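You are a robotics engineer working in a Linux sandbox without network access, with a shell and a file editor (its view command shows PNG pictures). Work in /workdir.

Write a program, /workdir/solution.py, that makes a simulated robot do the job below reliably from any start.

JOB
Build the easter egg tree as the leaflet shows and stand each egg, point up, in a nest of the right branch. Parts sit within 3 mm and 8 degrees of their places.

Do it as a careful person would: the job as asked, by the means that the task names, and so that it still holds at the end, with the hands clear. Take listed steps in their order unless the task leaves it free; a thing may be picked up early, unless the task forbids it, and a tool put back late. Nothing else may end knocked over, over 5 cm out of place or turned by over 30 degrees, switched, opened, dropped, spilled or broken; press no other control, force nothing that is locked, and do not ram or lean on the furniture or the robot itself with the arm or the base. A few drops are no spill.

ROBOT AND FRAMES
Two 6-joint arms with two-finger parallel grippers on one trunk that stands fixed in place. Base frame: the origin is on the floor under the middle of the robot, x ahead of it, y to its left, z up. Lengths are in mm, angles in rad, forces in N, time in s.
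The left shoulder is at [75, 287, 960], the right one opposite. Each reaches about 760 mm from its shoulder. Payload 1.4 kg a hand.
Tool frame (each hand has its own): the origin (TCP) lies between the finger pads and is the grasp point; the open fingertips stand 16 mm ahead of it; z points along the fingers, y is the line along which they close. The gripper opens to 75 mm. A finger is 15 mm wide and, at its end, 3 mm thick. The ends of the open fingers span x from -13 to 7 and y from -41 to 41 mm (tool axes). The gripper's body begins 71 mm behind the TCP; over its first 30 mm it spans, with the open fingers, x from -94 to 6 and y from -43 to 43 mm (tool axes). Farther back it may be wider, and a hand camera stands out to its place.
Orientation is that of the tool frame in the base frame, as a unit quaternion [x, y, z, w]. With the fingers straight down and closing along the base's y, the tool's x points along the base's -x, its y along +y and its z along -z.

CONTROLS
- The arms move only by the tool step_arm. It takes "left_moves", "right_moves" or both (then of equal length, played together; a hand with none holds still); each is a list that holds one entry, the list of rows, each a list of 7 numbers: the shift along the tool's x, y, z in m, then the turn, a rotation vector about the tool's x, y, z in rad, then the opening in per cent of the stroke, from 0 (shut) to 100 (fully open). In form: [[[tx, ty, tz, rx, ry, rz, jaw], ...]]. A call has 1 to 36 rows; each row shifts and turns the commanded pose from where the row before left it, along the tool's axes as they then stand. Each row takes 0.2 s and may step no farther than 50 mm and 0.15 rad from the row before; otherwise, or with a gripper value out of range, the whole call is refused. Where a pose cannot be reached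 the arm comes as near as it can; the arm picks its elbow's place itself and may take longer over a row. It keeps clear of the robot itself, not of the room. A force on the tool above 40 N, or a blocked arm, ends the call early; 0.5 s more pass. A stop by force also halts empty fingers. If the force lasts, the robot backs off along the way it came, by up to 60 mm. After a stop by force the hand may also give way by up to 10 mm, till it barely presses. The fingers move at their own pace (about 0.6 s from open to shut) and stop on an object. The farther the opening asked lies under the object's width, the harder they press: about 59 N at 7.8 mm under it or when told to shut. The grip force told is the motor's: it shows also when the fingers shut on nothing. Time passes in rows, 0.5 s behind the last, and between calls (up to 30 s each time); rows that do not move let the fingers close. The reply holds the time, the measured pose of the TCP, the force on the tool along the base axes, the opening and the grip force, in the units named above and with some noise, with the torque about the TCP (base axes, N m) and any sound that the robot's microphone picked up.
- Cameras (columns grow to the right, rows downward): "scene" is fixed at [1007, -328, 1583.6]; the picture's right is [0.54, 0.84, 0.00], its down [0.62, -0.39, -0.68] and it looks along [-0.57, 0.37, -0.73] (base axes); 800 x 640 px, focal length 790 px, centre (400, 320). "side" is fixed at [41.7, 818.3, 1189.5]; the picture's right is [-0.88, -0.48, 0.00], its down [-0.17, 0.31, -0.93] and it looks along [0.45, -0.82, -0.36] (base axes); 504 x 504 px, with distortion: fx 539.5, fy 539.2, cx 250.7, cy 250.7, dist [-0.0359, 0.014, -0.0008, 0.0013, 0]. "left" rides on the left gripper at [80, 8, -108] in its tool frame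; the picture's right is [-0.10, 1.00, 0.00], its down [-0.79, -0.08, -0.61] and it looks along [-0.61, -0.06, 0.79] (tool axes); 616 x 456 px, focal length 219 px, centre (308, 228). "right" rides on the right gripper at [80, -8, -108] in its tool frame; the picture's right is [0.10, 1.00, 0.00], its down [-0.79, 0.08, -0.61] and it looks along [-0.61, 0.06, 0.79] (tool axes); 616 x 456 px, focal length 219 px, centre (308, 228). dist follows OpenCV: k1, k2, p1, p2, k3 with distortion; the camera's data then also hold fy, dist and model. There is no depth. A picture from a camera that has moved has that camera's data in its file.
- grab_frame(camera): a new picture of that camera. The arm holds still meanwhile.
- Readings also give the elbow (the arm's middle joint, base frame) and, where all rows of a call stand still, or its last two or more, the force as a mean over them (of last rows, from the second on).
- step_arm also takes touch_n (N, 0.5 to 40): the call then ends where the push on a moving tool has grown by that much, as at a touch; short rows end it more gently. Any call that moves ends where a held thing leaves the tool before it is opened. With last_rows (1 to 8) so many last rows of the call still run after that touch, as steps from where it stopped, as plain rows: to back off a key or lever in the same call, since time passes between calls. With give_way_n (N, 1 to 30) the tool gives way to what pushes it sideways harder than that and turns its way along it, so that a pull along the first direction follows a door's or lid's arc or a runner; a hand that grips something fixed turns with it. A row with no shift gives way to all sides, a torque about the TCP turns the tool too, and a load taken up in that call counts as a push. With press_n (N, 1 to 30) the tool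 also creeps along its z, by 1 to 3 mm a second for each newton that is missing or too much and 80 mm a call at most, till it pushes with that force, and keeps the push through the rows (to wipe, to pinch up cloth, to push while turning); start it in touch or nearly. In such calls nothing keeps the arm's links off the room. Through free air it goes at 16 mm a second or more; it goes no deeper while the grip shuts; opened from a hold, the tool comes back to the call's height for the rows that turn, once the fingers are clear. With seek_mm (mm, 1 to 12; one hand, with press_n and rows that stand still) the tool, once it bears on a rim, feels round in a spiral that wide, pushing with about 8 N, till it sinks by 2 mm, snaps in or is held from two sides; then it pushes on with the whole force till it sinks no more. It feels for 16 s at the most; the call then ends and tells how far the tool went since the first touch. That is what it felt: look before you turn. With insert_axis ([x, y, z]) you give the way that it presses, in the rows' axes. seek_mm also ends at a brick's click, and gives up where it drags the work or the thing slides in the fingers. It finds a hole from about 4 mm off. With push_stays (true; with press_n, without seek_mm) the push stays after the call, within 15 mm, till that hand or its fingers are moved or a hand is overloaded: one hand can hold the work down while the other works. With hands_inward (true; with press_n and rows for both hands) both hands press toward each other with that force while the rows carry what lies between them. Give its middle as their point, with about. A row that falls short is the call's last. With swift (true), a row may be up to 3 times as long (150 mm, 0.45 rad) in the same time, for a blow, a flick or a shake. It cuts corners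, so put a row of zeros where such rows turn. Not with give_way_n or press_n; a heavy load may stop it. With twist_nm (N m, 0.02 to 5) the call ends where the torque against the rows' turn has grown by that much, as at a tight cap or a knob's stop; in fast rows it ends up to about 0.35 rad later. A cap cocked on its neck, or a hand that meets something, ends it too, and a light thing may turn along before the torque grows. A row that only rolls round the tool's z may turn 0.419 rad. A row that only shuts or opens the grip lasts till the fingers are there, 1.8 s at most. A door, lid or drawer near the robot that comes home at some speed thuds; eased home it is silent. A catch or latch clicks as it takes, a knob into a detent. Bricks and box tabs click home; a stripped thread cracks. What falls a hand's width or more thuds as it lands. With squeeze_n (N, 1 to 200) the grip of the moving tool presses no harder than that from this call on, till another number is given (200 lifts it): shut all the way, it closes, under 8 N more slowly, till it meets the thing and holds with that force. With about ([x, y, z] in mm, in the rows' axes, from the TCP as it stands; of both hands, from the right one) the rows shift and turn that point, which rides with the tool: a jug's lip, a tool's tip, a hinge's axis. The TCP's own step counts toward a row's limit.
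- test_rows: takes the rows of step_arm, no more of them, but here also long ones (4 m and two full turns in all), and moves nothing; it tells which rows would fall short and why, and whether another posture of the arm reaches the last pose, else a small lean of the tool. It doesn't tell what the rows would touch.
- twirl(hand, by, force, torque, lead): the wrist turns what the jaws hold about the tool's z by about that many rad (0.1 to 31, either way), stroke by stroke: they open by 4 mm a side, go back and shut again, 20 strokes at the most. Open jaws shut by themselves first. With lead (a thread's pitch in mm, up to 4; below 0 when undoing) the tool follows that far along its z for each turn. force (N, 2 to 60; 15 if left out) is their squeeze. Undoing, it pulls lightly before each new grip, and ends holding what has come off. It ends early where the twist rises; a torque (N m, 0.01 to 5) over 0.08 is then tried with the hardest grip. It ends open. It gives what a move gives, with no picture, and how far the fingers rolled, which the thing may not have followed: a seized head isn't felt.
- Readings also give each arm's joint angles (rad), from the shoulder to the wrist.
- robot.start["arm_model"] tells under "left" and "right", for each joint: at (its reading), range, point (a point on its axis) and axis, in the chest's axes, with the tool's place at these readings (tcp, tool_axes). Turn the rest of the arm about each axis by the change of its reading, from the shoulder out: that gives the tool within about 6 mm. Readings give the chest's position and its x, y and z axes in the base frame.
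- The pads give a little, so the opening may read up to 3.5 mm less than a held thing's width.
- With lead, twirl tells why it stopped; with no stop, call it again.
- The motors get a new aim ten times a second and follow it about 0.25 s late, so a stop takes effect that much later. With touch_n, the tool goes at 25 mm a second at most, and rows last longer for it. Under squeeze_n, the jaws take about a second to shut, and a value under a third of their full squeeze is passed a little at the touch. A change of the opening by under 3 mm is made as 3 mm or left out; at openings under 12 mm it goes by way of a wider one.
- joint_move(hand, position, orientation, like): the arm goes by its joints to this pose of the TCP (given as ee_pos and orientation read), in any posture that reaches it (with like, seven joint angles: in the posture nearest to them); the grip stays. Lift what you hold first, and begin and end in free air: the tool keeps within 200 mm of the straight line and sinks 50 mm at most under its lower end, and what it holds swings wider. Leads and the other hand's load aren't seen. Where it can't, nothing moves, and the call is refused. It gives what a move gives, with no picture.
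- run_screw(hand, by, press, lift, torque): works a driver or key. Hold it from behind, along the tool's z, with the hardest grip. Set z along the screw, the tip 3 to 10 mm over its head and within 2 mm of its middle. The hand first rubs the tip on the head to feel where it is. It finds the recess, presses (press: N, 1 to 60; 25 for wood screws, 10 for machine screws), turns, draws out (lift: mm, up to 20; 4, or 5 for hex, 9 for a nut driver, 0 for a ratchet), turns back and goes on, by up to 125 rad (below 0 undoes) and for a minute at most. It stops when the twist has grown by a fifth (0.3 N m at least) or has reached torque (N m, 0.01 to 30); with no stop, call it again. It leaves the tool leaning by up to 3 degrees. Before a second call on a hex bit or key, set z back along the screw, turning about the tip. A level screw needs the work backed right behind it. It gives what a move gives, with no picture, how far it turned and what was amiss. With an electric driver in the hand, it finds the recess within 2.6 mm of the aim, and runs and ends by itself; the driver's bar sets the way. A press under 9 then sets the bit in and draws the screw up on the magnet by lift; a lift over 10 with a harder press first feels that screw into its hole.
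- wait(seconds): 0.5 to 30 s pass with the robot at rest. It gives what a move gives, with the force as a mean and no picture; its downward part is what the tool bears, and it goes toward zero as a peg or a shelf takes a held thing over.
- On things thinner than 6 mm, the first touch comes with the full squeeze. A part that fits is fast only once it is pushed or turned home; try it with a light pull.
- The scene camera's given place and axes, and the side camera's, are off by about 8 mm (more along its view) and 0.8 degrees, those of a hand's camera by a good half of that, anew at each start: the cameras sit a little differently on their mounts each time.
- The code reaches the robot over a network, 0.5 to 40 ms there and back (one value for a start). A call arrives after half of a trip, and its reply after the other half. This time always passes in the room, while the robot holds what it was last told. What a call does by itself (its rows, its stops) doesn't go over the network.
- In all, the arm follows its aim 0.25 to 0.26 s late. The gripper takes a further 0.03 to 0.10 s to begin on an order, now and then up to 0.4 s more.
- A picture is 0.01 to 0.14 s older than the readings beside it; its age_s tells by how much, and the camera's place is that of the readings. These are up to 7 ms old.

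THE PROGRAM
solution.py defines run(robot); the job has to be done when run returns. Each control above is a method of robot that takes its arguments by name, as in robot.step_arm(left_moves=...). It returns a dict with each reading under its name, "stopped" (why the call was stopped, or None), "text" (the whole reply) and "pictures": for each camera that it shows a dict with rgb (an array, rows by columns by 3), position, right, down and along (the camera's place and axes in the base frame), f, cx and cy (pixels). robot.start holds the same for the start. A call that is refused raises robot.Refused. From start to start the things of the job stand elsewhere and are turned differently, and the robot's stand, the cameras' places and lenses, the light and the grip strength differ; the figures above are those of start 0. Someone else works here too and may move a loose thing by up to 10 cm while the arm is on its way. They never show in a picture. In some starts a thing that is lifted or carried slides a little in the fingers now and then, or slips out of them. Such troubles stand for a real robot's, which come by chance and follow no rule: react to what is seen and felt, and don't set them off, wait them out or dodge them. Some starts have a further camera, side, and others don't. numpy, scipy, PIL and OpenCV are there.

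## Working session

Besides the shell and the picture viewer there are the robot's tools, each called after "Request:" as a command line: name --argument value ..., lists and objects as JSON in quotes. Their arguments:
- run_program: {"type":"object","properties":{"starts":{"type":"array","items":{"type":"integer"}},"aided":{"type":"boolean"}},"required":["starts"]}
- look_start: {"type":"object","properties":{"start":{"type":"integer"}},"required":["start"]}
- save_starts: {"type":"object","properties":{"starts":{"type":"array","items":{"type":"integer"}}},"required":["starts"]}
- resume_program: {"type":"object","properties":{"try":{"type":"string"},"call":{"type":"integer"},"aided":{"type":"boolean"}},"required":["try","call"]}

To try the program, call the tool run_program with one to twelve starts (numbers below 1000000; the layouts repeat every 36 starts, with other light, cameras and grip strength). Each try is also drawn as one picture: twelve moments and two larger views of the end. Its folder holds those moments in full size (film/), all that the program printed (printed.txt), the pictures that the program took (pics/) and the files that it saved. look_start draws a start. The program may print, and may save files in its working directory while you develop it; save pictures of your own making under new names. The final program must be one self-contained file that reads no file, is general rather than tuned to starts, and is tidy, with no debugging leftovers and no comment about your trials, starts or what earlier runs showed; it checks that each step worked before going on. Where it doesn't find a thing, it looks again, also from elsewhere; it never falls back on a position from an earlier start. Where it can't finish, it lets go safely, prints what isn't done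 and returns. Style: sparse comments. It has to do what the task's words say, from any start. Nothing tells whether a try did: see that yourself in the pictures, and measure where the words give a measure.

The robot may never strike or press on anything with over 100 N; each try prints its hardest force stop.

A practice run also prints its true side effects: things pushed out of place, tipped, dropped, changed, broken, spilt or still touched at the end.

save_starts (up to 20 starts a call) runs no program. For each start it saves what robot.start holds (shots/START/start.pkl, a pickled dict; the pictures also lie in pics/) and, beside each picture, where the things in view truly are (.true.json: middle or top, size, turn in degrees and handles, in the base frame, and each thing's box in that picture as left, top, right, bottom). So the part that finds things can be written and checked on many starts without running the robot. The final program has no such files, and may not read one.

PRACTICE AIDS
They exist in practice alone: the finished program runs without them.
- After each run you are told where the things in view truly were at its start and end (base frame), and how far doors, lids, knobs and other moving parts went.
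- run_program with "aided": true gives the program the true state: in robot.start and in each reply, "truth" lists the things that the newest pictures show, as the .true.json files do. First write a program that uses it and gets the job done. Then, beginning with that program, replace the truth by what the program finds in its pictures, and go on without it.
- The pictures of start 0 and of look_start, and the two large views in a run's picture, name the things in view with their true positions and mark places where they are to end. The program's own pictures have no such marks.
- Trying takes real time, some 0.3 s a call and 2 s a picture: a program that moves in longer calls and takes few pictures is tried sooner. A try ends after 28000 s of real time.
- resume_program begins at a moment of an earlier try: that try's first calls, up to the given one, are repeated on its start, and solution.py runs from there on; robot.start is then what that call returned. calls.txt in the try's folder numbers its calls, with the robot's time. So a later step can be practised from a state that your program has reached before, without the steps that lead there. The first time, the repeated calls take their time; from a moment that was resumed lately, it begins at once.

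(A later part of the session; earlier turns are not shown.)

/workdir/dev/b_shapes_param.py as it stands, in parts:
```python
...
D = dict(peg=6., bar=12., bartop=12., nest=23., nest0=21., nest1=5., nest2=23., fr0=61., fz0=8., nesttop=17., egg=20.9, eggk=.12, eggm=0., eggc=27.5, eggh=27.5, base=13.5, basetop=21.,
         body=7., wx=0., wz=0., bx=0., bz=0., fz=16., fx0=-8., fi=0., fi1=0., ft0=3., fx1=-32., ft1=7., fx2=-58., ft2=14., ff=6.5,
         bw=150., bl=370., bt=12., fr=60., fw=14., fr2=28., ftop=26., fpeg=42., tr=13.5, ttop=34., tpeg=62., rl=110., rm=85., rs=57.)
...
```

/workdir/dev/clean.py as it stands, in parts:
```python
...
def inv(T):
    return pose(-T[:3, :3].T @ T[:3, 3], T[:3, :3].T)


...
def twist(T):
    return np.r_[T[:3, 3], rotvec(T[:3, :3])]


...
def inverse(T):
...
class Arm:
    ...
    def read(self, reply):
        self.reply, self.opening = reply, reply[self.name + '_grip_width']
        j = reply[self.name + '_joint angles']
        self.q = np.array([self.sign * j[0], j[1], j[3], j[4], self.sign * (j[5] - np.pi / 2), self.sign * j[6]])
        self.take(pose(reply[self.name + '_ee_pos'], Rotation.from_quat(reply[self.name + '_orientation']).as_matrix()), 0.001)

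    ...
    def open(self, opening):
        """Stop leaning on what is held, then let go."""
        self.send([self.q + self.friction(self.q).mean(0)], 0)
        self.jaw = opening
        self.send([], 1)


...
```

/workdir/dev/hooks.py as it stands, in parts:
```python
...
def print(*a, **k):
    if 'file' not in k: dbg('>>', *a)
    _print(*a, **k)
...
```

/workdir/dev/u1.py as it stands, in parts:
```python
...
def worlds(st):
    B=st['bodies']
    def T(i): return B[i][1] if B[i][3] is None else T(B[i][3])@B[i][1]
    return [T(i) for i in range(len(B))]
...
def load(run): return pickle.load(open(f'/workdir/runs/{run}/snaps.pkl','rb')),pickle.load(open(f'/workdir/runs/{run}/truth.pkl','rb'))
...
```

View /workdir/runs/014_start135/film.png

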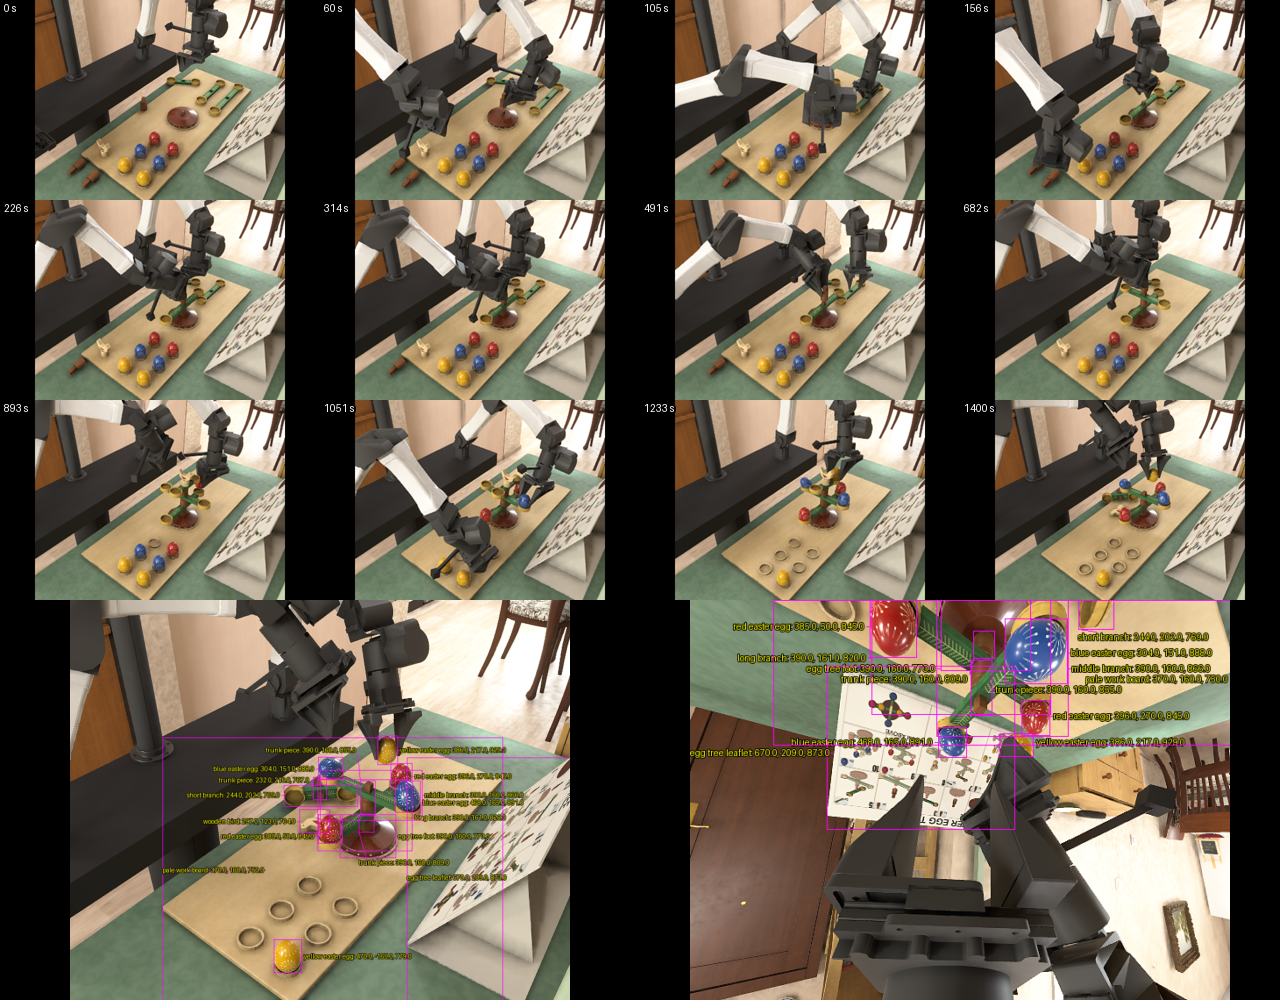

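```bash
cd /workdir; sed -n 1017,1125p runs/014_start135/log.txt | grep -v "search 0.0" | cut -c1-210
```

```text
[774 1119s] plan 0.5s yellow egg [ 391.7 -167.8  752.1] lean 0.0 hd -5.5 cost 1.5 left to short branch [403.5 214.7 908.8] tilt -30 rough 0
[777 1139s] travel 1.7s left err [-0.4 -7.2  7.2]
[778 1139s] look#223 l 2.3mm 0.4deg m0.74  0.2s
[779 1141s]   line l err [-3.   1.4 -4.7] F [ 1.  -1.6  1.7]
[780 1141s] look#224 l 0.4mm 0.2deg m0.68  0.3s
[781 1144s]   hit l err [-0.5 -2.3  1.9]
[782 1144s] look#225 l 0.5mm 0.1deg m0.68  0.3s
[783 1147s]   hit l err [-1.7  0.1 -1.9]
[784 1147s] look#226 l 0.5mm 0.2deg m0.69  0.3s
[785 1149s]   hit l err [-2.1 -1.   0.2]
[786 1149s] look#227 l 0.1mm 0.1deg m0.70  0.2s
[787 1152s]   hit l err [-1.  -1.9  0.8]
[788 1154s]   grip l (20,) 40.1 16.3
[789 1154s] look#228 l 0.3mm 0.2deg m0.71 held [ 0.3  0.1 -0. ] [-0.1 -0.4 -0. ]  0.3s
[790 1156s]   line l err [ -0.8   3.  -12.7] F [-0.6  0.3 -3.6]
[791 1162s] travel 0.4s left err [ -5.2   3.9 -13.4]
[792 1169s] watch 0.7s right True eye-target [-151.1 -180.4  112.6]
[794 1169s] look#229 l 1.9mm 0.6deg m0.53 r 2.3mm 0.3deg m0.72 held [-0.1 -0.1 -0.6] [0.2 0.5 0.7] ye:114/84 be:107/52 ha:133/58 0.9s
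[794 1169s]   tilt yellow egg share 0.84 q 1.18 [ 0. -0.  0.] lean 0.0 hd 0.0 0.2s
[795 1172s]   line l err [ -5.2   2.9 -10.1] F [ 5.1 -0.4  1.3]
[797 1172s] look#230 l 0.7mm 0.1deg m0.60 r 0.6mm 0.1deg m0.74 held [ 0.1 -0.   0. ] [-0.4 -0.2 -0.1] ye:80/85 be:108/54 ha:122/52 0.7s
[798 1174s]   hit l err [-3.3  2.2 -8.9]
[799 1176s]   hit l err [-3.3  1.4 -8.7]
[800 1178s]   hit l err [-4.   1.2 -7.3]
[801 1180s]   hit l err [-1.  -0.3 -4.7]
[802 1182s]   hit l err [-0.6 -0.1 -4.5]
[803 1184s]   hit l err [-0.6  1.2 -5. ]
[805 1184s]   tipping short branch [ 1.1  4.2 -1.5]
[805 1184s] look#231 l 0.5mm 0.2deg m0.71 r 1.3mm 0.2deg m0.73 held [-0.1  0.2  0. ] [-0.3 -0.2  0.3] ye:71/92 be:108/41 re:32/59 bi:212/56 1.8s
[806 1188s]   hit l err [ 0.6  0.3 -0.2]
[808 1188s] look#232 l 0.4mm 0.1deg m0.68 r 0.2mm 0.1deg m0.74 held [0.  0.1 0.1] [ 0.2 -0.  -0.2] ye:71/83 be:110/48 ha:106/47 0.6s
[810 1190s]   open l (50.1,) 50.2
[811 1192s]   line l err [ 0.5  0.4 -4.3] F [ 0.2  0.2 -3.3]
[813 1192s] look#233 l 0.5mm 0.2deg m0.67 r 0.2mm 0.0deg m0.72 ye:82/39 ha:136/58 0.8s
[813 1192s]   tilt yellow egg share 0.82 q 1.04 [-6.   1.2  2.4] lean 18.8 hd 3.7 0.5s
[813 1192s]   tilt blue egg share 0.94 q 1.53 [ 3.4 15.2  6.8] lean 48.5 hd 0.5 0.4s
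[813 1192s] PUT yellow egg on short branch [-5.6  1.2  3.2] lean 27.3 hd 3.6 holds False | tree leans [0.6 0.9 1.4 0.9 3.1 8.5 7.6 0.9 0.8 1.1]
[814 1197s] watch 0.3s left True eye-target [-199.5   88.5   73.6]
[815 1201s] watch 0.3s right True eye-target [-121.7 -169.2  114.4]
[817 1201s] look#234 l 1.2mm 0.2deg m0.65 r 1.5mm 0.1deg m0.66  0.7s
[817 1201s]   tilt yellow egg share 0.92 q 1.10 [-2.2  1.2  2.5] lean 15.9 hd 7.2 0.4s
[817 1201s] STUDY yellow egg [403.4 213.5 905.5] lean 24.1 hd 93.3
[817 1201s] plan 1.0s yellow egg [403.4 213.5 905.5] lean 24.1 hd 93.3 cost 0.4 left to short branch [404.7 215.2 902.8] tilt -20 rough 0
[818 1206s] travel 0.1s left err [-2.2 -0.1 -4.5]
[819 1206s] look#235 l 0.6mm 0.4deg m0.61 ye:75/43 0.5s
[819 1206s]   tilt yellow egg share 0.84 q 0.97 [-15.5  14.6  16.1] lean 73.1 hd 1.1 0.5s
[819 1206s] >> the yellow egg is turned otherwise than it seemed
[820 1209s] watch 0.3s left True eye-target [-154.7   49.4  116.1]
[821 1211s] watch 0.4s right True eye-target [-173.3 -164.4  122.8]
[823 1211s] look#236 l 0.7mm 0.1deg m0.61 r 2.2mm 0.1deg m0.73 ha:188/60 0.9s
[823 1211s]   tilt yellow egg share 0.87 q 1.13 [-12.4   8.7   7.1] lean 42.8 hd 4.7 0.5s
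[823 1211s] STUDY yellow egg [394.8 205.  911.6] lean 50.9 hd 89.4
[823 1211s] plan 0.5s yellow egg [394.8 205.  911.6] lean 50.9 hd 89.4 cost 0.9 left to short branch [404.3 215.6 902.8] tilt -42 rough 0
[825 1223s] travel 0.5s left err [ 0.7  0.7 -3.7]
[826 1223s] look#237 l 0.6mm 0.2deg m0.67 bi:176/55 0.5s
[827 1225s]   line l err [-0.9  3.1 -5.2] F [5.2 1.7 1.4]
[828 1225s] look#238 l 0.7mm 0.1deg m0.73 bi:369/44 0.5s
[829 1228s]   hit l err [-1.3 -1.5 -5. ]
[830 1228s] look#239 l 1.0mm 0.3deg m0.69  0.4s
[831 1230s]   hit l err [-0.8  0.4 -5. ]
[832 1230s] look#240 l 0.5mm 0.2deg m0.72  0.5s
[833 1233s]   hit l err [-1.9  0.1 -5.3]
[834 1233s] look#241 l 0.6mm 0.2deg m0.65 bi:361/43 0.4s
[835 1236s]   hit l err [-1.6  0.7 -5.2]
[836 1238s]   grip l (20,) 40.9 16.2
[837 1238s] look#242 l 0.7mm 0.2deg m0.75 held [-0.3 -0.3 -0.3] [-0.7  0.8 -1.1]  0.7s
[838 1241s]   line l err [-0.4  0.6 -5.7] F [-0.3 -0.2 -4.2]
[839 1248s] travel 0.4s left err [-1.6 -0.1 -5.4]
[840 1256s] watch 1.3s right True eye-target [-209.6 -131.9  113.5]
[842 1256s]   tipping short branch [  2.6 -11.1  -0.1]
[842 1256s] look#243 l 2.0mm 0.8deg m0.46 r 1.1mm 0.2deg m0.60 held [-0.7 -0.5  0.4] [-1.   0.3 -0.4] sb:268/41 tp:32/38 ye:105/81 tp:22/59 be:60/30 be:100/59 bi:147/33 1.3s
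[842 1256s]   tilt yellow egg share 0.81 q 1.06 [ 0. -0.  0.] lean 0.0 hd -0.0 0.2s
[844 1269s] travel 2.1s left err [-2.   2.5 -3.1]
[846 1269s]   tipping short branch [-0.6 -0.3 -0.4]
[846 1269s] look#244 l 0.8mm 0.2deg m0.68 r 0.6mm 0.2deg m0.48 held [ 0.4  0.  -0.2] [-0.2 -0.4  0.3] sb:177/34 tp:26/46 ye:86/83 ye:26/58 be:46/57 bi:88/36 1.1s
[846 1269s]   tilt yellow egg share 0.80 q 1.10 [ 0.  0. -0.] lean 0.0 hd 0.0 0.2s
[847 1271s]   line l err [-0.6  0.8 -6.9] F [1.2 0.6 2.4]
[849 1271s]   tipping short branch [-1.  -2.9  0.7]
[849 1271s] look#245 l 0.8mm 0.1deg m0.73 r 0.4mm 0.0deg m0.50 held [-0.  -0.1 -0.1] [-0.3  0.2  0. ] sb:174/33 tp:26/46 ye:56/77 ye:23/52 tp:19/58 be:51/59 bi:72/33 1.4s
[850 1275s]   hit l err [-2.   1.1 -6.7]
[851 1277s]   hit l err [-2.2  0.2 -6.3]
[852 1279s]   hit l err [-1.8  0.6 -6.8]
[853 1281s]   hit l err [-2.   0.9 -6. ]
[854 1283s]   hit l err [-3.2  1.  -4.4]
[855 1285s]   hit l err [-3.3  0.5 -4.8]
[857 1285s]   tipping short branch [-1.1  2.1 -0.9]
[857 1285s] look#246 l 0.7mm 0.2deg m0.73 r 1.2mm 0.1deg m0.52 held [-0.   0.  -0.1] [ 0.1  0.1 -0. ] sb:135/34 tp:29/45 ye:47/74 tp:22/59 bi:34/35 1.3s
[857 1285s]   slid yellow egg share 0.80 by 0.0
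[858 1288s]   hit l err [-1.   0.4 -5. ]
[859 1290s]   hit l err [-3.  -0.4 -5.7]
[860 1292s]   hit l err [-1.7 -0.3 -6.7]
[862 1292s]   tipping short branch [0.4 0.2 0.1]
```

```bash
cd /workdir; cat dev/x4.py; cat dev/x7.py; cat dev/u1.py
```

```text
# log lines round a picture number:  RUN PIC before after
import pickle,sys,re,glob
r=sorted(glob.glob('/workdir/runs/*_start'+sys.argv[1]))[-1] if '_' not in sys.argv[1] else '/workdir/runs/'+sys.argv[1]
SN=pickle.load(open(r+'/snaps.pkl','rb'));k=next(i for i,s in enumerate(SN) if 'after' in s and s['after']['pic']>=int(sys.argv[2]))
L=open(r+'/log.txt').read().split('\n');i=next(i for i,l in enumerate(L) if 'look#%d '%k in l)
print('\n'.join(l[:200] for l in L[max(i-int(sys.argv[3]),0):i+int(sys.argv[4])]))
# after each egg PUT: true tilt of branch and egg, egg's offset along the branch (outward +)
exec(open('/workdir/dev/u1.py').read().split("if __name__")[0])
import re,glob
for r in sorted(glob.glob('/workdir/runs/%s'%sys.argv[1])):
    run=r.split('/')[-1];SN,TR=load(run);out=[]
    for l in open(r+'/log.txt'):
        m=re.search(r'look#(\d+)',l)
        if m: k=int(m[1])
        m=re.search(r'PUT (\w+) egg on (\w+ branch)',l)
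        if m:
            s=[]
            for kk in (k-1,k,k+1):
                if kk>=len(SN) or 'after' not in SN[kk]: continue
                p=SN[kk]['after']['pic'];tr=(TR.get(p) or [])+(TR.get(p-1) or [])
                b=[o for o in tr if kind_of(o['name'])==m[2]]
                st=SN[k]['after'];W=worlds(st)
                if not b: continue
                b=b[0];e=[o for o in tr if kind_of(o['name'])==m[1]+' egg' and o['centre'][2]>815 and np.linalg.norm((np.array(o['centre'])-b['centre'])[:2])<140]
                a=[i for i,x in enumerate(SN[k-1]['after']['arms']) if x['held'] is not None]
                if not e or not a: continue
                h=SN[k-1]['after']['arms'][a[0]]['held'];e=min(e,key=lambda o:np.linalg.norm(o['centre']-worlds(SN[k-1]['after'])[h][:3,3]))
                d=np.array(e['centre'])-b['centre'];t=b['tilt']*DEG
                s.append('b%d e%d r%.1f'%(b['tilt'],e['tilt'],np.hypot(*d[:2])*np.cos(t)-d[2]*np.sin(t)-REACH[m[2]]))
            out.append(m[1][0]+' '+' > '.join(s))
    if out: print(run[-2:]);[print('    ',' || '.join(out[i:i+2])) for i in range(0,len(out),2)]
# estimates against truth: held part relative to top of stack
import sys,pickle
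exec(open('/workdir/dev/clean.py').read())
np.set_printoptions(precision=1,suppress=True,linewidth=200)
def kind_of(n): return n.replace(' easter','').replace('pale work ','').replace('egg tree ','').replace('wooden ','')
def worlds(st):
    B=st['bodies']
    def T(i): return B[i][1] if B[i][3] is None else T(B[i][3])@B[i][1]
    return [T(i) for i in range(len(B))]
def bbc(kind,T):
    P=np.concatenate([s.points for s in SHAPES[kind] if s.span!=UNSEEN]);return apply(T,(P.min(0)+P.max(0))/2)
def true_of(tr,kind,c):
    o=[o for o in tr if kind_of(o['name'])==kind]
    return min(o,key=lambda o:np.linalg.norm(o['centre']-c)) if o else None
def load(run): return pickle.load(open(f'/workdir/runs/{run}/snaps.pkl','rb')),pickle.load(open(f'/workdir/runs/{run}/truth.pkl','rb'))
if __name__=='__main__':
    SN,TR=load(sys.argv[1]);a,b=map(int,sys.argv[2:4])
    for k in range(a,min(b,len(SN))):
        st=SN[k]['after'];W=worlds(st);B=st['bodies'];tr=(TR.get(st['pic']) or [])+(TR.get(st['pic']-1) or [] if len(SN[k]['arms'])==2 else [])
        h=next((x['held'] for x in st['arms'] if x['held'] is not None),None)
        if h is None or not st['tree']: continue
        top=[i for i in st['tree'] if B[i][0] in ('foot','trunk piece')][-1]
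        ch,ct=bbc(B[h][0],W[h]),bbc(B[top][0],W[top]);th,tt=true_of(tr,B[h][0],ch),true_of(tr,B[top][0],ct)
        if not th or not tt: continue
        print(k,B[h][0][:6],'est rel',ch-ct,'true rel',np.array(th['centre'])-tt['centre'],'| base err',ct-tt['centre'],'| yaw est %.1f %.1f true %.0f %.0f'%(heading(W[h])/DEG,heading(W[top])/DEG,th['yaw'],tt['yaw']),'lean %.1f %.1f true %s %s'%(lean(W[h])/DEG,lean(W[top])/DEG,th['tilt'],tt['tilt']))
```

```bash
cd /workdir; sed -n 918,952p runs/014_start135/log.txt | grep -v "search 0.0" | cut -c1-170; sed -n 692,702p runs/014_start135/calls.txt | cut -c1-400; grep -l "out of reach" runs/01[134]*/log.txt; grep -h "joint_move" runs/01[134]*/calls.txt | cut -c1-150
```

```text
[680 959s] plan 0.3s blue egg [394.5 -93.9 752. ] lean 0.0 hd -8.8 cost 4.8 left to middle branch [486.5 154.5 863. ] tilt 20 rough 0
[683 979s] travel 2.1s left err [-1.3 -1.  -3.3]
[684 979s] look#199 l 2.7mm 0.1deg m0.54  0.3s
[685 981s]   line l err [-1.5 -0.8 -0.8] F [-0.4 -2.3  0.8]
[686 981s] look#200 l 0.4mm 0.2deg m0.67  0.3s
[687 984s]   grip l (20,) 40.9 16.6
[688 984s] look#201 l 0.3mm 0.2deg m0.69 held [-0.1 -0.4  0. ] [-0.8  0.1  0. ]  0.4s
[689 986s]   line l err [-0.7  2.9 -3.6] F [-1.   0.  -3.2]
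[691 999s] travel 1.1s left err [ 1.8  0.3 -1.3]
[692 1006s] watch 0.8s right True eye-target [-218.5 -119.4  177.8]
[694 1006s] look#202 l 2.5mm 0.2deg m0.57 r 2.1mm 0.4deg m0.70 held [-0.3  0.1  0.7] [0.6 0.6 0.7] be:118/87 fo:71/56 0.6s
[694 1006s]   tilt blue egg share 0.90 q 1.46 [-0.  0.  0.] lean 0.0 hd 0.0 0.2s
[698 1010s]   line l err [ -3.2   0.  -11.9] F [-1.5  0.6 -3. ]
[698 1010s] >> the left arm stopped: left hand out of reach, approached as far as the arm can
[699 1010s] look#203 l 0.3mm 0.3deg m0.62 held [-0.3  0.2  0.4] [0.2 0.7 0.9] be:78/95 bi:225/56 0.4s
[699 1010s]   tilt blue egg share 0.92 q 1.52 [-0. -0. -0.] lean 0.0 hd 0.0 0.1s
[700 1012s] travel 0.0s left err [ -3.9   0.4 -17.8]
[701 1017s] watch 0.3s right True eye-target [-189.6  -86.4  178.2]
[703 1017s] look#204 l 0.9mm 0.2deg m0.63 r 2.2mm 0.3deg m0.67 held [-0.1  0.3 -1.8] [ 1.1 -0.7  0.1] be:117/91 bi:459/55 0.7s
[703 1017s]   tilt blue egg share 0.90 q 1.43 [ 0.  0. -0.] lean 0.0 hd -0.0 0.2s
[704 1019s]   line l err [-3.4  2.7 -7.1] F [-4.  -0.4 -2.9]
[706 1019s] look#205 l 0.6mm 0.1deg m0.67 r 0.2mm 0.1deg m0.64 held [ 0.2  0.3 -0.1] [ 0.7 -0.4  0. ] be:104/88 bi:459/59 0.8s
[707 1022s]   hit l err [  0.5   1.5 -11.7]
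[708 1024s]   hit l err [ 0.1  1.2 -9.3]
[709 1026s]   hit l err [-0.6  1.1 -9.2]
[710 1028s]   hit l err [ 0.6  1.9 -8. ]
[711 1030s]   hit l err [ 0.1  2.2 -5.5]
[712 1032s]   hit l err [ 0.   1.7 -7.1]
[714 1032s]   tipping short branch [ 0.9  0.  -0.5]
[714 1032s] look#206 l 0.8mm 0.1deg m0.56 r 1.1mm 0.2deg m0.66 held [-0.  -0.   0.3] [ 0.1 -0.2 -0.1] sb:422/34 be:97/87 bi:451/30 1.4s
[714 1032s] PUT blue egg on middle branch [-0.7  0.6 -5.2] lean 0.6 hd -125.4 holds False | tree leans [0.6 0.5 1.3 3.5 1.7 1.6 0.5 0.5 0.5]
692 1006.1 s step_arm
693 1006.1 s grab_frame
694 1006.2 s grab_frame
695 1007.7 s step_arm
696 1008.8 s wait
697 1010.1 s step_arm
698 1010.2 s grab_frame
699 1012.1 s step_arm
700 1016.6 s step_arm
701 1016.6 s grab_frame
702 1016.7 s grab_frame
runs/011_start40/log.txt
runs/011_start53/log.txt
runs/011_start66/log.txt
runs/014_start135/log.txt
216 310.4 s joint_move
526 670.3 s joint_move
774 987.4 s joint_move
75 238.3 s joint_move
571 849.8 s joint_move
574 852.2 s joint_move
28 98.1 s joint_move
485 743.1 s joint_move
42 155.9 s joint_move
249 767.5 s joint_move
252 771.2 s joint_move
255 774.6 s joint_move
258 778.3 s joint_move
261 781.8 s joint_move
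264 785.2 s joint_move
267 788.8 s joint_move
270 792.3 s joint_move
273 795.8 s joint_move
343 575.9 s joint_move
477 737.7 s joint_move
548 856.4 s joint_move
102 161.5 s joint_move
117 194.9 s joint_move
57 109.3 s joint_move
467 789.7 s joint_move
786 1063.9 s joint_move
455 779.1 s joint_move
```

```bash
cd /workdir; export OMP_NUM_THREADS=1; cat dev/x1.py; python3 dev/x1.py 014 2>&1 | cut -c1-220
```

```text
# per insertion: dips, time, estimate errors at the look before each dip
exec(open('/workdir/dev/u1.py').read().split("if __name__")[0])
import re,glob
for r in sorted(glob.glob('/workdir/runs/%s_*'%sys.argv[1])):
    run=r.split('/')[-1];SN,TR=load(run);k=None;cur=[];t0=0;out=[]
    for l in open(r+'/log.txt'):
        m=re.match(r'\[(\d+) (\d+)s\] +(\S+)',l)
        if not m: continue
        t=int(m[2])
        if m[3].startswith('look#'): k=int(m[3][5:])
        if m[3]=='grip': t0=t;cur=[]
        if m[3]=='dip':
            st=SN[k]['after'];W=worlds(st);B=st['bodies'];tr=(TR.get(st['pic']) or [])+(TR.get(st['pic']-1) or [])
            h=next(x['held'] for x in st['arms'] if x['held'] is not None);top=[i for i in st['tree'] if B[i][0] in ('peg','trunk piece')][-1]
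            kt='foot' if B[top][0]=='peg' else B[top][0]
            ch,ct=bbc(B[h][0],W[h]),(apply(W[top],UP*21) if kt=='foot' else bbc(kt,W[top]));th,tt=true_of(tr,B[h][0],ch),true_of(tr,kt,ct)
            if not th or not tt: cur.append('?');continue
            e=(ch-ct)-(np.array(th['centre'])-tt['centre'])
            cur.append('(%.1f %.1f %.1f y%d t%d)'%(*e,wrap((th['yaw']-tt['yaw'])*DEG,np.pi/2)/DEG,th['tilt']))
        if m[3]=='PUT' and cur or 'not go on' in l:
            out.append('  %s %ds n%d %s'%(l.split()[3][:5] if m[3]=='PUT' else 'FAIL',t-t0,len(cur),' '.join(cur[:3]+cur[3:][-1:])));cur=[];t0=t
    print(run[-7:],'; '.join(o.split('(')[0].strip() for o in out))
    for o in out:
        if ' n1 ' not in o: print('     ',o)
tart109 trunk 173s n4; long 43s n1; trunk 72s n1; middl 53s n1; trunk 68s n1; short 43s n1; bird 56s n1
        trunk 173s n4 (-0.6 -0.7 0.6 y2 t2) (-0.5 -0.5 0.3 y2 t1) (-0.3 -1.2 0.2 y4 t2) (0.2 -0.6 0.5 y-2 t1)
tart110 trunk 31s n1; long 40s n1; trunk 29s n1; middl 36s n1; trunk 101s n1; short 43s n1; bird 62s n1
tart112 trunk 92s n3; long 56s n1; trunk 52s n1; middl 61s n1; trunk 48s n1; short 53s n1; bird 38s n1
        trunk 92s n3 (1.8 1.8 -0.2 y3 t2) (1.9 2.0 -0.5 y2 t2) (2.1 2.4 -0.4 y6 t3)
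tart115 trunk 32s n1; FAIL 149s n6; FAIL 150s n6; FAIL 208s n6; long 92s n3; FAIL 135s n6; FAIL 122s n6; FAIL 141s n6
        FAIL 149s n6 (-79.6 -224.7 89.9 y-2 t0) (-79.8 -224.9 90.6 y-2 t0) (-79.2 -225.4 93.7 y-2 t0) (-78.9 -224.0 92.5 y-2 t0)
        FAIL 150s n6 (-79.5 -226.4 92.9 y-1 t0) (-80.3 -225.8 90.9 y-1 t0) (-78.7 -226.5 91.5 y-1 t0) (-78.8 -224.9 93.4 y0 t0)
        FAIL 208s n6 (-78.9 -223.1 91.1 y0 t0) (-79.7 -224.8 89.3 y0 t0) (-78.1 -225.5 89.5 y0 t0) (-77.5 -223.7 89.5 y0 t0)
        long 92s n3 (-78.4 -225.4 89.4 y0 t0) (-78.0 -224.2 89.3 y0 t0) (-77.2 -226.8 95.2 y0 t0)
        FAIL 135s n6 (-79.5 -224.8 92.6 y0 t0) (-78.4 -225.7 91.9 y0 t0) (-77.7 -226.1 92.7 y0 t0) (-77.7 -224.9 89.7 y0 t0)
        FAIL 122s n6 (-78.0 -226.3 93.5 y0 t0) (-79.2 -226.5 93.7 y0 t0) (-77.6 -227.5 92.4 y0 t0) (-77.9 -225.4 91.5 y0 t0)
        FAIL 141s n6 (-78.4 -226.7 93.2 y0 t0) (-78.6 -226.0 90.0 y0 t0) (-79.4 -226.4 93.8 y0 t0) (-78.3 -227.8 93.9 y0 t0)
tart116 trunk 33s n1; long 43s n1; trunk 52s n1; middl 54s n1; trunk 64s n1; short 48s n1; bird 41s n1
tart117 trunk 31s n1; long 38s n1; trunk 113s n6; middl 35s n1; trunk 125s n2; short 51s n1; bird 146s n3
        trunk 113s n6 (-0.5 -0.9 0.4 y-6 t1) (0.3 -0.6 0.9 y-5 t1) (-0.1 -1.1 0.6 y-3 t0) (-0.2 -1.1 0.3 y-3 t1)
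        trunk 125s n2 (-0.1 -0.6 0.2 y0 t1) (0.3 -0.3 0.4 y0 t0)
        bird 146s n3 (-0.2 0.5 1.6 y-5 t2) (-0.9 0.9 1.0 y-6 t2) (-0.4 0.5 1.5 y-2 t3)
tart119 trunk 50s n2; long 26s n1; trunk 35s n1; middl 35s n1; trunk 35s n1; short 40s n1; bird 30s n1
        trunk 50s n2 (0.7 -1.0 2.1 y-4 t1) (0.1 -0.8 1.7 y-2 t1)
tart122 trunk 56s n1; long 43s n1; trunk 44s n1; middl 49s n1; trunk 48s n1; short 45s n1; bird 36s n1
tart123 trunk 33s n1; long 40s n1; trunk 37s n1; middl 39s n1; trunk 32s n1; short 228s n2; bird 29s n1
        short 228s n2 (0.3 0.5 0.2 y-2 t1) (0.1 0.5 0.2 y0 t2)
tart126 trunk 27s n1; long 24s n1; trunk 43s n1; middl 41s n1; trunk 37s n1; short 40s n1; bird 40s n1
tart135 trunk 37s n1; long 44s n1; FAIL 280s n4; trunk 66s n1; middl 45s n1; trunk 114s n2; short 55s n1; bird 33s n1
        FAIL 280s n4 (-0.4 1.0 0.2 y0 t1) (0.4 0.8 -0.5 y2 t1) (0.2 -0.5 -0.3 y-4 t1) (0.2 0.1 -0.9 y-4 t1)
        trunk 114s n2 (-0.1 -0.5 -0.9 y1 t1) (-0.7 -0.6 -1.1 y0 t0)
tart143 trunk 79s n1; long 45s n1; trunk 96s n2; middl 52s n1; trunk 124s n2; short 43s n1
        trunk 96s n2 (0.2 -0.3 0.3 y-2 t0) (-0.1 -0.1 0.1 y-2 t0)
        trunk 124s n2 (0.3 -0.7 0.4 y0 t1) (0.3 0.1 0.6 y1 t1)
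```

```bash
cd /workdir; sed -n 125,449p runs/014_start135/log.txt | grep -E "hit|dip|line|miss" | cut -c1-90 | awk '{$1="";print}' | sed -e 's/hit r err//' -e 's/  */ /g' | tr '\n' ';' | cut -c1-5200
```

```text
 186s] search 0.0s missing []; 188s] line r err [-1.8 1.5 0.7] F [-5.6 -3.5 1.3]; 192s] [ 1.5 -0.1 -1.2]; 192s] miss 1.73 h 2.3 [1.73, -0.02]; 194s] [ 0.4 0.3 -1.9]; 194s] miss 0.67 h 1.6 [0.6, 0.65]; 194s] miss 1.38 h -0.4 [-1.03, -1.34]; 196s] [ 0.4 -1.6 -0.5]; 196s] miss 1.52 h 3.0 [0.44, -1.53]; 198s] [-0.3 -1.2 0.3]; 198s] miss 1.14 h 3.9 [-0.42, -1.13]; 200s] [ 0.7 -0.2 -0.9]; 200s] miss 0.84 h 2.6 [0.83, -0.16]; 200s] miss 2.26 h 1.2 [-1.06, -2.22]; 203s] [-0. -0.2 -0.6]; 203s] miss 0.03 h 3.0 [-0.03, -0.03]; 203s] miss 1.96 h 1.7 [-2.01, -1.52]; 206s] [ 0.7 -0.9 -0.8]; 206s] miss 0.82 h 2.7 [0.75, -0.85]; 206s] miss 2.10 h 1.6 [-1.84, -2.04]; 209s] [ 0.2 -0.9 1.9]; 209s] miss 1.23 h 5.5 [-0.01, -1.23]; 211s] [-1.1 0.2 -0.6]; 211s] miss 0.98 h 3.0 [-0.97, 0.34]; 211s] miss 2.76 h 1.7 [-2.8, -1.15]; 214s] [-0.1 0.7 -2.1]; 214s] miss 1.03 h 1.4 [0.19, 1.03]; 214s] miss 1.38 h 0.5 [-1.4, -0.69]; 217s] [-0.5 0.6 -1. ]; 217s] miss 0.74 h 2.5 [-0.53, 0.76]; 217s] miss 2.52 h 1.7 [-2.55, -0.89]; 220s] [0.9 0.8 0.3]; 220s] miss 0.93 h 3.8 [0.96, 0.77]; 220s] miss 1.35 h 2.9 [0.06, -1.35]; 223s] [ 0.7 -0.1 3. ]; 223s] miss 0.56 h 6.5 [0.47, -0.58]; 223s] miss 2.35 h 5.7 [-1.37, -2.31]; 226s] [-1. -0.6 -0.8]; 226s] miss 0.94 h 2.7 [-0.96, -0.45]; 226s] miss 2.89 h 1.8 [-2.96, -2.11]; 229s] line r err [-0.5 -0.3 -1.2] F [-0.4 -1.3 -4.2]; 232s] [1.7 0.8 2.1]; 232s] miss 1.62 h 5.7 [1.64, 0.65]; 234s] [-0.6 -0.3 -1.3]; 234s] miss 0.52 h 2.1 [-0.52, -0.09]; 234s] miss 2.11 h 1.0 [-2.17, -1.82]; 236s] [-1. -1. -1.]; 236s] miss 0.99 h 2.5 [-0.92, -0.96]; 238s] [-0.4 0.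 1.2]; 238s] miss 0.53 h 4.7 [-0.53, -0.15]; 238s] miss 2.48 h 3.8 [-2.55, -2.02]; 241s] [ 0.2 -0.4 0.3]; 241s] miss 0.45 h 3.8 [0.09, -0.46]; 241s] miss 2.27 h 2.3 [-1.67, -2.21]; 244s] [ 0.4 -1. -2.3]; 244s] miss 0.61 h 1.2 [0.59, -0.63]; 244s] miss 2.27 h 0.1 [-1.34, -2.23]; 248s] [0.6 1.1 3.3]; 248s] miss 0.74 h 6.9 [0.44, 0.73]; 248s] miss 2.35 h 6.1 [-2.37, -0.67]; 251s] [-0.7 -0.1 -1.2]; 251s] miss 0.69 h 2.2 [-0.69, 0.05]; 251s] miss 3.04 h 1.0 [-3.08, -1.43]; 254s] [-0.7 0.2 -2.2]; 254s] miss 0.53 h 1.2 [-0.36, 0.54]; 254s] miss 1.92 h 0.4 [-1.96, -1.24]; 257s] [ 0.9 0.3 -0.1]; 257s] miss 0.87 h 3.3 [0.88, 0.27]; 257s] miss 1.64 h 2.2 [-1.69, -1.46]; 260s] [ 0.4 -1.3 0.4]; 260s] miss 1.26 h 4.0 [0.5, -1.28]; 262s] [-1.1 0.5 0.5]; 262s] miss 1.26 h 4.0 [-1.25, 0.3]; 264s] [-1.5 0.5 -1.2]; 264s] miss 1.38 h 2.3 [-1.35, 0.77]; 266s] [-1.8 0.1 1.1]; 266s] miss 1.99 h 4.6 [-2.0, -0.09]; 267s] dip r moved [-0.7 0.2 -5.2] F [-4.7 -5. 2.6]; 267s] miss 2.15 h -0.7 [-2.12, 0.89]; 269s] line r err [1.1 4. 6.8] F [-1.1 0.5 3.9]; 269s] miss 4.60 h 0.1 [1.59, 4.55]; 270s] line r err [1.1 4.2 6.9] F [-1.1 -0.3 5. ]; 270s] miss 4.74 h 0.2 [1.54, 4.69]; 271s] line r err [0.4 2.4 3.4] F [-1.2 -0.1 -3.8]; 274s] [-0.7 0.8 0.9]; 274s] miss 0.81 h 4.5 [-0.82, 0.67]; 276s] [0.1 0.7 0.6]; 276s] miss 0.55 h 4.0 [0.11, 0.55]; 276s] miss 2.10 h 3.2 [-2.09, -0.87]; 279s] [ 0.5 0.2 -0.9]; 279s] miss 0.63 h 2.5 [0.63, 0.26]; 279s] miss 1.85 h 1.4 [-1.83, -1.21]; 283s] [-0.9 -0. -0.5]; 283s] miss 0.91 h 2.9 [-0.91, 0.04]; 285s] [ 0.1 -0.9 0.1]; 285s] miss 0.98 h 3.6 [0.2, -0.97]; 285s] miss 3.16 h 2.8 [-1.01, -3.18]; 288s] [ 0.7 0.2 -1.3]; 288s] miss 0.85 h 2.2 [0.84, 0.44]; 288s] miss 1.63 h 1.3 [-0.7, -1.64]; 291s] [ 0.3 -0.6 0.7]; 291s] miss 0.68 h 4.2 [0.2, -0.68]; 291s] miss 2.40 h 3.3 [-2.35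, -2.3]; 294s] [0.3 0.4 0.4]; 294s] miss 0.26 h 3.8 [0.26, 0.27]; 294s] miss 1.97 h 2.8 [-1.33, -2.0]; 298s] [-0.3 0.4 0.1]; 298s] miss 0.49 h 3.7 [-0.27, 0.48]; 298s] miss 2.27 h 2.8 [-2.24, -1.4]; 301s] [-1.1 0.3 1.2]; 301s] miss 1.28 h 4.7 [-1.28, 0.07]; 301s] miss 3.16 h 3.8 [-3.12, -1.88]; 304s] [1.2 0.6 1.3]; 304s] miss 1.15 h 4.9 [1.14, 0.46]; 306s] [ 1. 1.6 -0.1]; 306s] miss 1.69 h 3.5 [1.0, 1.71]; 308s] [-0.2 -0.3 -0.1]; 308s] miss 0.38 h 3.4 [-0.22, -0.39]; 308s] miss 2.47 h 2.5 [-2.11, -2.52]; 311s] [-1.4 -0.8 -1.9]; 311s] miss 1.24 h 1.6 [-1.23, -0.56]; 313s] dip r moved [-0.3 -0.1 -2. ] F [-2.1 -3.2 3.2]; 313s] miss 1.33 h -0.4 [-1.32, -0.34]; 314s] line r err [1.6 2.5 5.6] F [-0.6 -0.8 3.7]; 314s] miss 3.12 h -1.2 [2.19, 3.17]; 316s] line r err [1.5 2.5 5.6] F [-1.4 -1.5 3.5]; 316s] miss 3.14 h -1.2 [2.04, 3.18]; 317s] line r err [ 0.2 -0.6 1.3] F [-0.9 0. -4.1]; 320s] [-0.2 -2.7 -1.8]; 320s] miss 2.59 h 1.6 [-0.12, -2.59]; 322s] [2. 0.5 3.8]; 322s] miss 1.63 h 7.4 [1.65, 0.15]; 324s] [ 0.5 -1.4 -0. ]; 324s] miss 1.43 h 3.5 [0.67, -1.49]; 326s] [-0.5 -0.8 -0.9]; 326s] miss 0.67 h 2.5 [-0.36, -0.64]; 326s] miss 3.54 h 1.5 [-1.8, -3.39]; 329s] [-1.2 0.1 -0.8]; 329s] miss 1.28 h 2.6 [-1.27, 0.2]; 329s] miss 3.18 h 1.6 [-3.35, -1.78]; 332s] [-0.2 1.1 1.3]; 332s] miss 0.93 h 4.8 [-0.26, 0.96]; 334s] [-0. 1. 0.1]; 334s] miss 1.00 h 3.6 [-0.09, 1.01]; 336s] [-0.8 0.2 0. ]; 336s] miss 0.82 h 3.5 [-0.8, 0.23]; 336s] miss 2.71 h 2.7 [-2.84, -1.44]; 339s] [-1. 0.8 0.3]; 339s] miss 1.15 h 3.8 [-1.09, 0.73]; 341s] [0.3 0. 0.9]; 341s] miss 0.24 h 4.4 [0.24, -0.07]; 341s] miss 1.96 h 3.3 [-1.76, -1.82]; 344s] [ 0.8 0.7 -1. ]; 344s] miss 0.89 h 2.5 [0.84, 0.83]; 344s] miss 0.99 h 1.7 [-0.88, -0.92]; 347s] [1.3 1.2 0.7]; 347s] miss 1.28 h 4.2 [1.21, 1.18]; 349s] [ 0.4 -1.7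 0.1]; 3
```

```bash
cd /workdir; export OMP_NUM_THREADS=1; cat > dev/w1.py <<'E'
# creep between reading and picture
exec(open('/workdir/dev/u1.py').read().split("if __name__")[0])
SN,TR=load(sys.argv[1])
for k in range(*map(int,sys.argv[2:4])):
    b,a=SN[k]['before'],SN[k]['after'];i=['left','right'].index(SN[k]['arms'][0]);x,y=b['arms'][i],a['arms'][i]
    Wb,Wa=worlds(b),worlds(a);h=x['held']
    print(k,'told',(y['told']-x['told'])[:3,3],'dq',(y['q']-x['q'])*1000,'held',(Wa[h]-Wb[h])[:3,3] if h else None,'side',x['side'].round().astype(int),'cmd-q',(inverse(inv(x['foot'])@x['command'])-x['q'])*1000)
print(x['q'].round(2).tolist(),(x['lag']*1000).round())
E
grep -n "look#" runs/014_start135/log.txt | sed -n '30,32p' | cut -c1-100; python3 dev/w1.py 014_start135 31 46
```

```text
119:[96 164s] look#30 r 2.4mm 0.2deg m0.71 held [ 0.1  1.9 -0.2] [1.1 0.  0.2]  0.3s
121:[100 180s] look#31 r 3.7mm 0.5deg m0.61 held [0.1 0.1 0. ] [-0.1  0.1 -0.1] tp:107/79 0.5s
124:[104 186s] look#32 r 2.6mm 0.3deg m0.69 l 1.4mm 0.4deg m0.74 held [-0.5 -0.4  0.2] [-0.7 -0.6  0
31 told [-1.7 -1.1 -0.4] dq [ 0.4 -5.9 10.4 -3.9 -0.7 -2.1] held [ 0.4 -4.  -1.7] side [ 1  1 -1 -1  1 -1] cmd-q [  5.2  25.6 -16.9 -24.3   2.6 -17. ]
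32 told [-1.8 -1.4 -0.9] dq [  0.8  -5.5  16.3 -14.4  -0.9  -2.2] held [-1.3 -2.2 -0.9] side [ 1  1  1 -1  1 -1] cmd-q [  2.5  28.8  11.  -33.6  -3.1 -16.7]
33 told [-2.3 -1.9 -1. ] dq [ 0.5 -6.3 13.9 -5.2 -2.  -1.6] held [-2.8 -1.1 -0.7] side [-1  1 -1 -1 -1 -1] cmd-q [ -8.   29.5 -22.6 -24.  -14.8 -13.3]
34 told [-1.9 -2.2 -1. ] dq [-0.3 -6.2 14.3 -6.4 -1.8 -1.5] held [-1.9 -2.6 -2. ] side [ 1  1 -1  1  1 -1] cmd-q [-0.4 -8.6 -1.1 -2.4 -4.1 -2.4]
35 told [-1.9 -2.1 -1.2] dq [ 0.  -5.8 13.6 -5.3 -1.1 -2.1] held [-2.1 -2.3 -1.4] side [ 1  1 -1  1  1 -1] cmd-q [ 1.1 -5.3 -2.9 -5.4 -4.9 -0.4]
36 told [-2.  -1.8 -1. ] dq [ 0.7 -5.7 13.  -5.7 -0.8 -2.2] held [-2.1 -1.7 -1.3] side [ 1  1 -1  1  1 -1] cmd-q [ 1.7 -4.6 -5.9 -0.7 -2.  -6.5]
37 told [-2.  -2.  -1.1] dq [ 0.3 -5.8 13.6 -5.8 -1.3 -2. ] held [-2.7 -1.4 -1.1] side [ 1  1 -1  1  1 -1] cmd-q [ 2.8 -4.8 -3.6 -7.1 -3.3 -1.9]
38 told [-1.9 -1.9 -1.1] dq [ 0.  -5.4 13.  -5.6 -1.8 -1.7] held [-2.  -1.8 -1.2] side [ 1  1 -1  1  1 -1] cmd-q [ -0.9  -1.7 -10.2   1.5  -6.   -4.3]
39 told [-1.9 -1.9 -1. ] dq [ 0.3 -6.  13.3 -5.6 -0.6 -2.1] held [-1.6 -1.8 -1. ] side [ 1  1 -1  1  1 -1] cmd-q [-0.2 -8.4 -4.9  0.4 -4.2 -1.5]
40 told [-1.5 -2.  -0.9] dq [-0.4 -5.7 12.5 -4.8 -1.1 -2.8] held [-2.  -1.8 -0.8] side [ 1  1 -1  1  1 -1] cmd-q [ 1.2 -7.6 -2.8 -4.1  2.3 -2. ]
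41 told [-1.6 -2.  -0.7] dq [-0.4 -6.  12.7 -5.  -1.8 -1.9] held [-1.2 -2.2 -0.8] side [ 1  1 -1  1  1 -1] cmd-q [ 0.5 -7.5  1.8 -7.4 -4.  -0.4]
42 told [-2.1 -1.8 -1. ] dq [ 0.5 -5.9 13.4 -6.  -1.2 -1.5] held [-1.8 -1.8 -0.8] side [ 1  1 -1  1  1 -1] cmd-q [  1.5   0.6  -0.1 -12.1  -4.3  -0.4]
43 told [-1.9 -1.9 -1.1] dq [ 0.1 -5.7 13.4 -5.8 -1.6 -2.4] held [-2.1 -1.9 -1. ] side [ 1  1 -1  1  1 -1] cmd-q [ 1.1 -2.7 -9.2 -0.2 -1.4 -4.7]
44 told [-1.8 -1.9 -1.1] dq [ 0.2 -5.6 13.2 -5.5 -0.6 -2.1] held [-2.3 -1.5 -0.9] side [ 0 -1 -1  1  1 -1] cmd-q [ -0.3 -31.9 -23.6  17.9   8.1 -13.8]
45 told [-2.  -1.9 -1.2] dq [ 0.2 -5.3 13.1 -5.5 -1.8 -1.8] held [-1.8 -2.  -1.2] side [ 1  1 -1  1  1 -1] cmd-q [ 1.9 -5.9 -3.6 -4.7  1.7  0.4]
[0.87, 0.58, 1.85, -0.37, -0.4, -0.23] [[ -7. -27. -19. -23. -16. -14.]
 [  9.  20.  12.  17.  12.  11.]]
```

```bash
cd /workdir; export OMP_NUM_THREADS=1; cat > dev/w2.py <<'E'
exec(open('/workdir/dev/u1.py').read().split("if __name__")[0])
import glob
np.set_printoptions(precision=2)
for r in sorted(glob.glob('/workdir/runs/%s_*'%sys.argv[1])):
    SN,TR=load(r.split('/')[-1]);D=[[],[]]
    for s in SN:
        if 'before' in s and 'after' in s:
            for n in s['arms']:
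                i=['left','right'].index(n);x,y=s['before']['arms'][i],s['after']['arms'][i];D[i].append(twist(inv(x['told'])@y['told'])*[1,1,1,1000,1000,1000])
    for i in (0,1):
        m=SN[0]['after']['arms'][i]['mount'];print(r[-3:],i,m[:3,3],'median',np.median(D[i],0),'mad',np.median(abs(D[i]-np.median(D[i],0)),0)[:3],'p95',np.percentile(np.linalg.norm((D[i]-np.median(D[i],0))[:,:3],axis=1),95).round(1))
E
python3 dev/w2.py 014
```

```text
109 0 [  79.83    7.86 -107.75] median [ 0.07  0.02 -0.01 -0.23 -0.17  0.26] mad [0.14 0.1  0.09] p95 1.0
109 1 [  79.65   -8.61 -107.06] median [ 0.86  0.4  -0.11 -0.78  0.31 -0.86] mad [0.61 0.32 0.18] p95 2.1
110 0 [  79.91    7.86 -107.53] median [-0.07  0.02 -0.04 -0.12 -0.56 -0.12] mad [0.26 0.13 0.16] p95 1.0
110 1 [  80.55   -9.3  -106.34] median [ 0.2   0.3  -0.59  0.23 -1.02  0.21] mad [0.85 0.46 0.52] p95 2.5
112 0 [  79.89    7.91 -107.35] median [ 0.1  -0.12 -0.07  0.09  0.26  0.08] mad [0.23 0.15 0.12] p95 1.3
112 1 [  78.91   -8.08 -106.97] median [ 1.19 -0.08  0.22 -0.98  0.44 -0.93] mad [0.45 0.36 0.18] p95 1.7
115 0 [  79.57    8.11 -107.47] median [ 0.22 -0.26 -0.22  0.73 -1.09 -1.12] mad [0.11 0.12 0.12] p95 0.5
115 1 [  80.88   -7.82 -106.8 ] median [-0.03 -0.01 -0.02  0.09 -0.28  0.06] mad [0.18 0.14 0.1 ] p95 1.3
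116 0 [  79.75    7.68 -107.49] median [ 0.05 -0.01 -0.1   0.18 -0.62  1.1 ] mad [0.16 0.1  0.15] p95 1.3
116 1 [  79.35   -6.6  -106.9 ] median [ 0.13 -0.47  0.17  0.07 -0.8   0.21] mad [0.4  0.42 0.16] p95 1.6
117 0 [  79.9     7.85 -107.34] median [-0.01 -0.01 -0.02  0.38 -0.02 -0.39] mad [0.16 0.09 0.13] p95 0.7
117 1 [  80.85   -6.14 -106.13] median [ 0.26 -0.33 -0.48  0.86  0.06  0.06] mad [0.47 0.24 0.68] p95 1.7
119 0 [  79.92    8.05 -107.28] median [ 0.03 -0.14 -0.22 -1.03  0.13  0.03] mad [0.17 0.13 0.13] p95 0.9
119 1 [  78.57   -8.88 -106.85] median [ 0.12 -0.13 -0.05  0.29 -0.72 -0.05] mad [0.68 0.25 0.19] p95 2.5
122 0 [  79.71    7.81 -107.55] median [ 0.2   0.05  0.03 -0.13 -0.5  -0.22] mad [0.17 0.14 0.11] p95 1.3
122 1 [  79.82   -6.39 -106.52] median [-0.02 -0.52  0.13  0.93 -0.37  0.33] mad [0.68 0.4  0.3 ] p95 1.9
123 0 [  79.99    8.11 -107.44] median [-0.06 -0.1  -0.1   0.25  0.53 -1.66] mad [0.23 0.19 0.16] p95 0.9
123 1 [  79.46   -8.86 -106.92] median [ 0.06  0.17  0.01  0.35 -0.58 -0.41] mad [0.41 0.29 0.18] p95 2.1
126 0 [  80.1     8.17 -107.48] median [-0.12 -0.36 -0.15  0.51 -0.09  0.35] mad [0.15 0.13 0.13] p95 1.4
126 1 [  80.62   -9.04 -106.6 ] median [-0.12  0.28 -0.23  0.31 -0.3  -0.32] mad [0.56 0.31 0.36] p95 1.9
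135 0 [  79.34    7.89 -106.78] median [ 0.    0.03  0.13 -0.43  0.25 -0.1 ] mad [0.1  0.08 0.13] p95 0.7
135 1 [  79.8    -9.17 -106.73] median [ 1.53  1.13 -0.82 -0.91  0.21 -1.01] mad [0.55 0.54 0.83] p95 3.3
143 0 [  79.67    7.77 -107.35] median [ 0.06  0.05 -0.04 -0.23 -0.12  0.59] mad [0.2  0.13 0.09] p95 1.1
143 1 [  81.18   -8.58 -106.31] median [-0.12  0.02 -0.34 -0.04  0.35 -1.56] mad [0.45 0.39 0.35] p95 2.5
```

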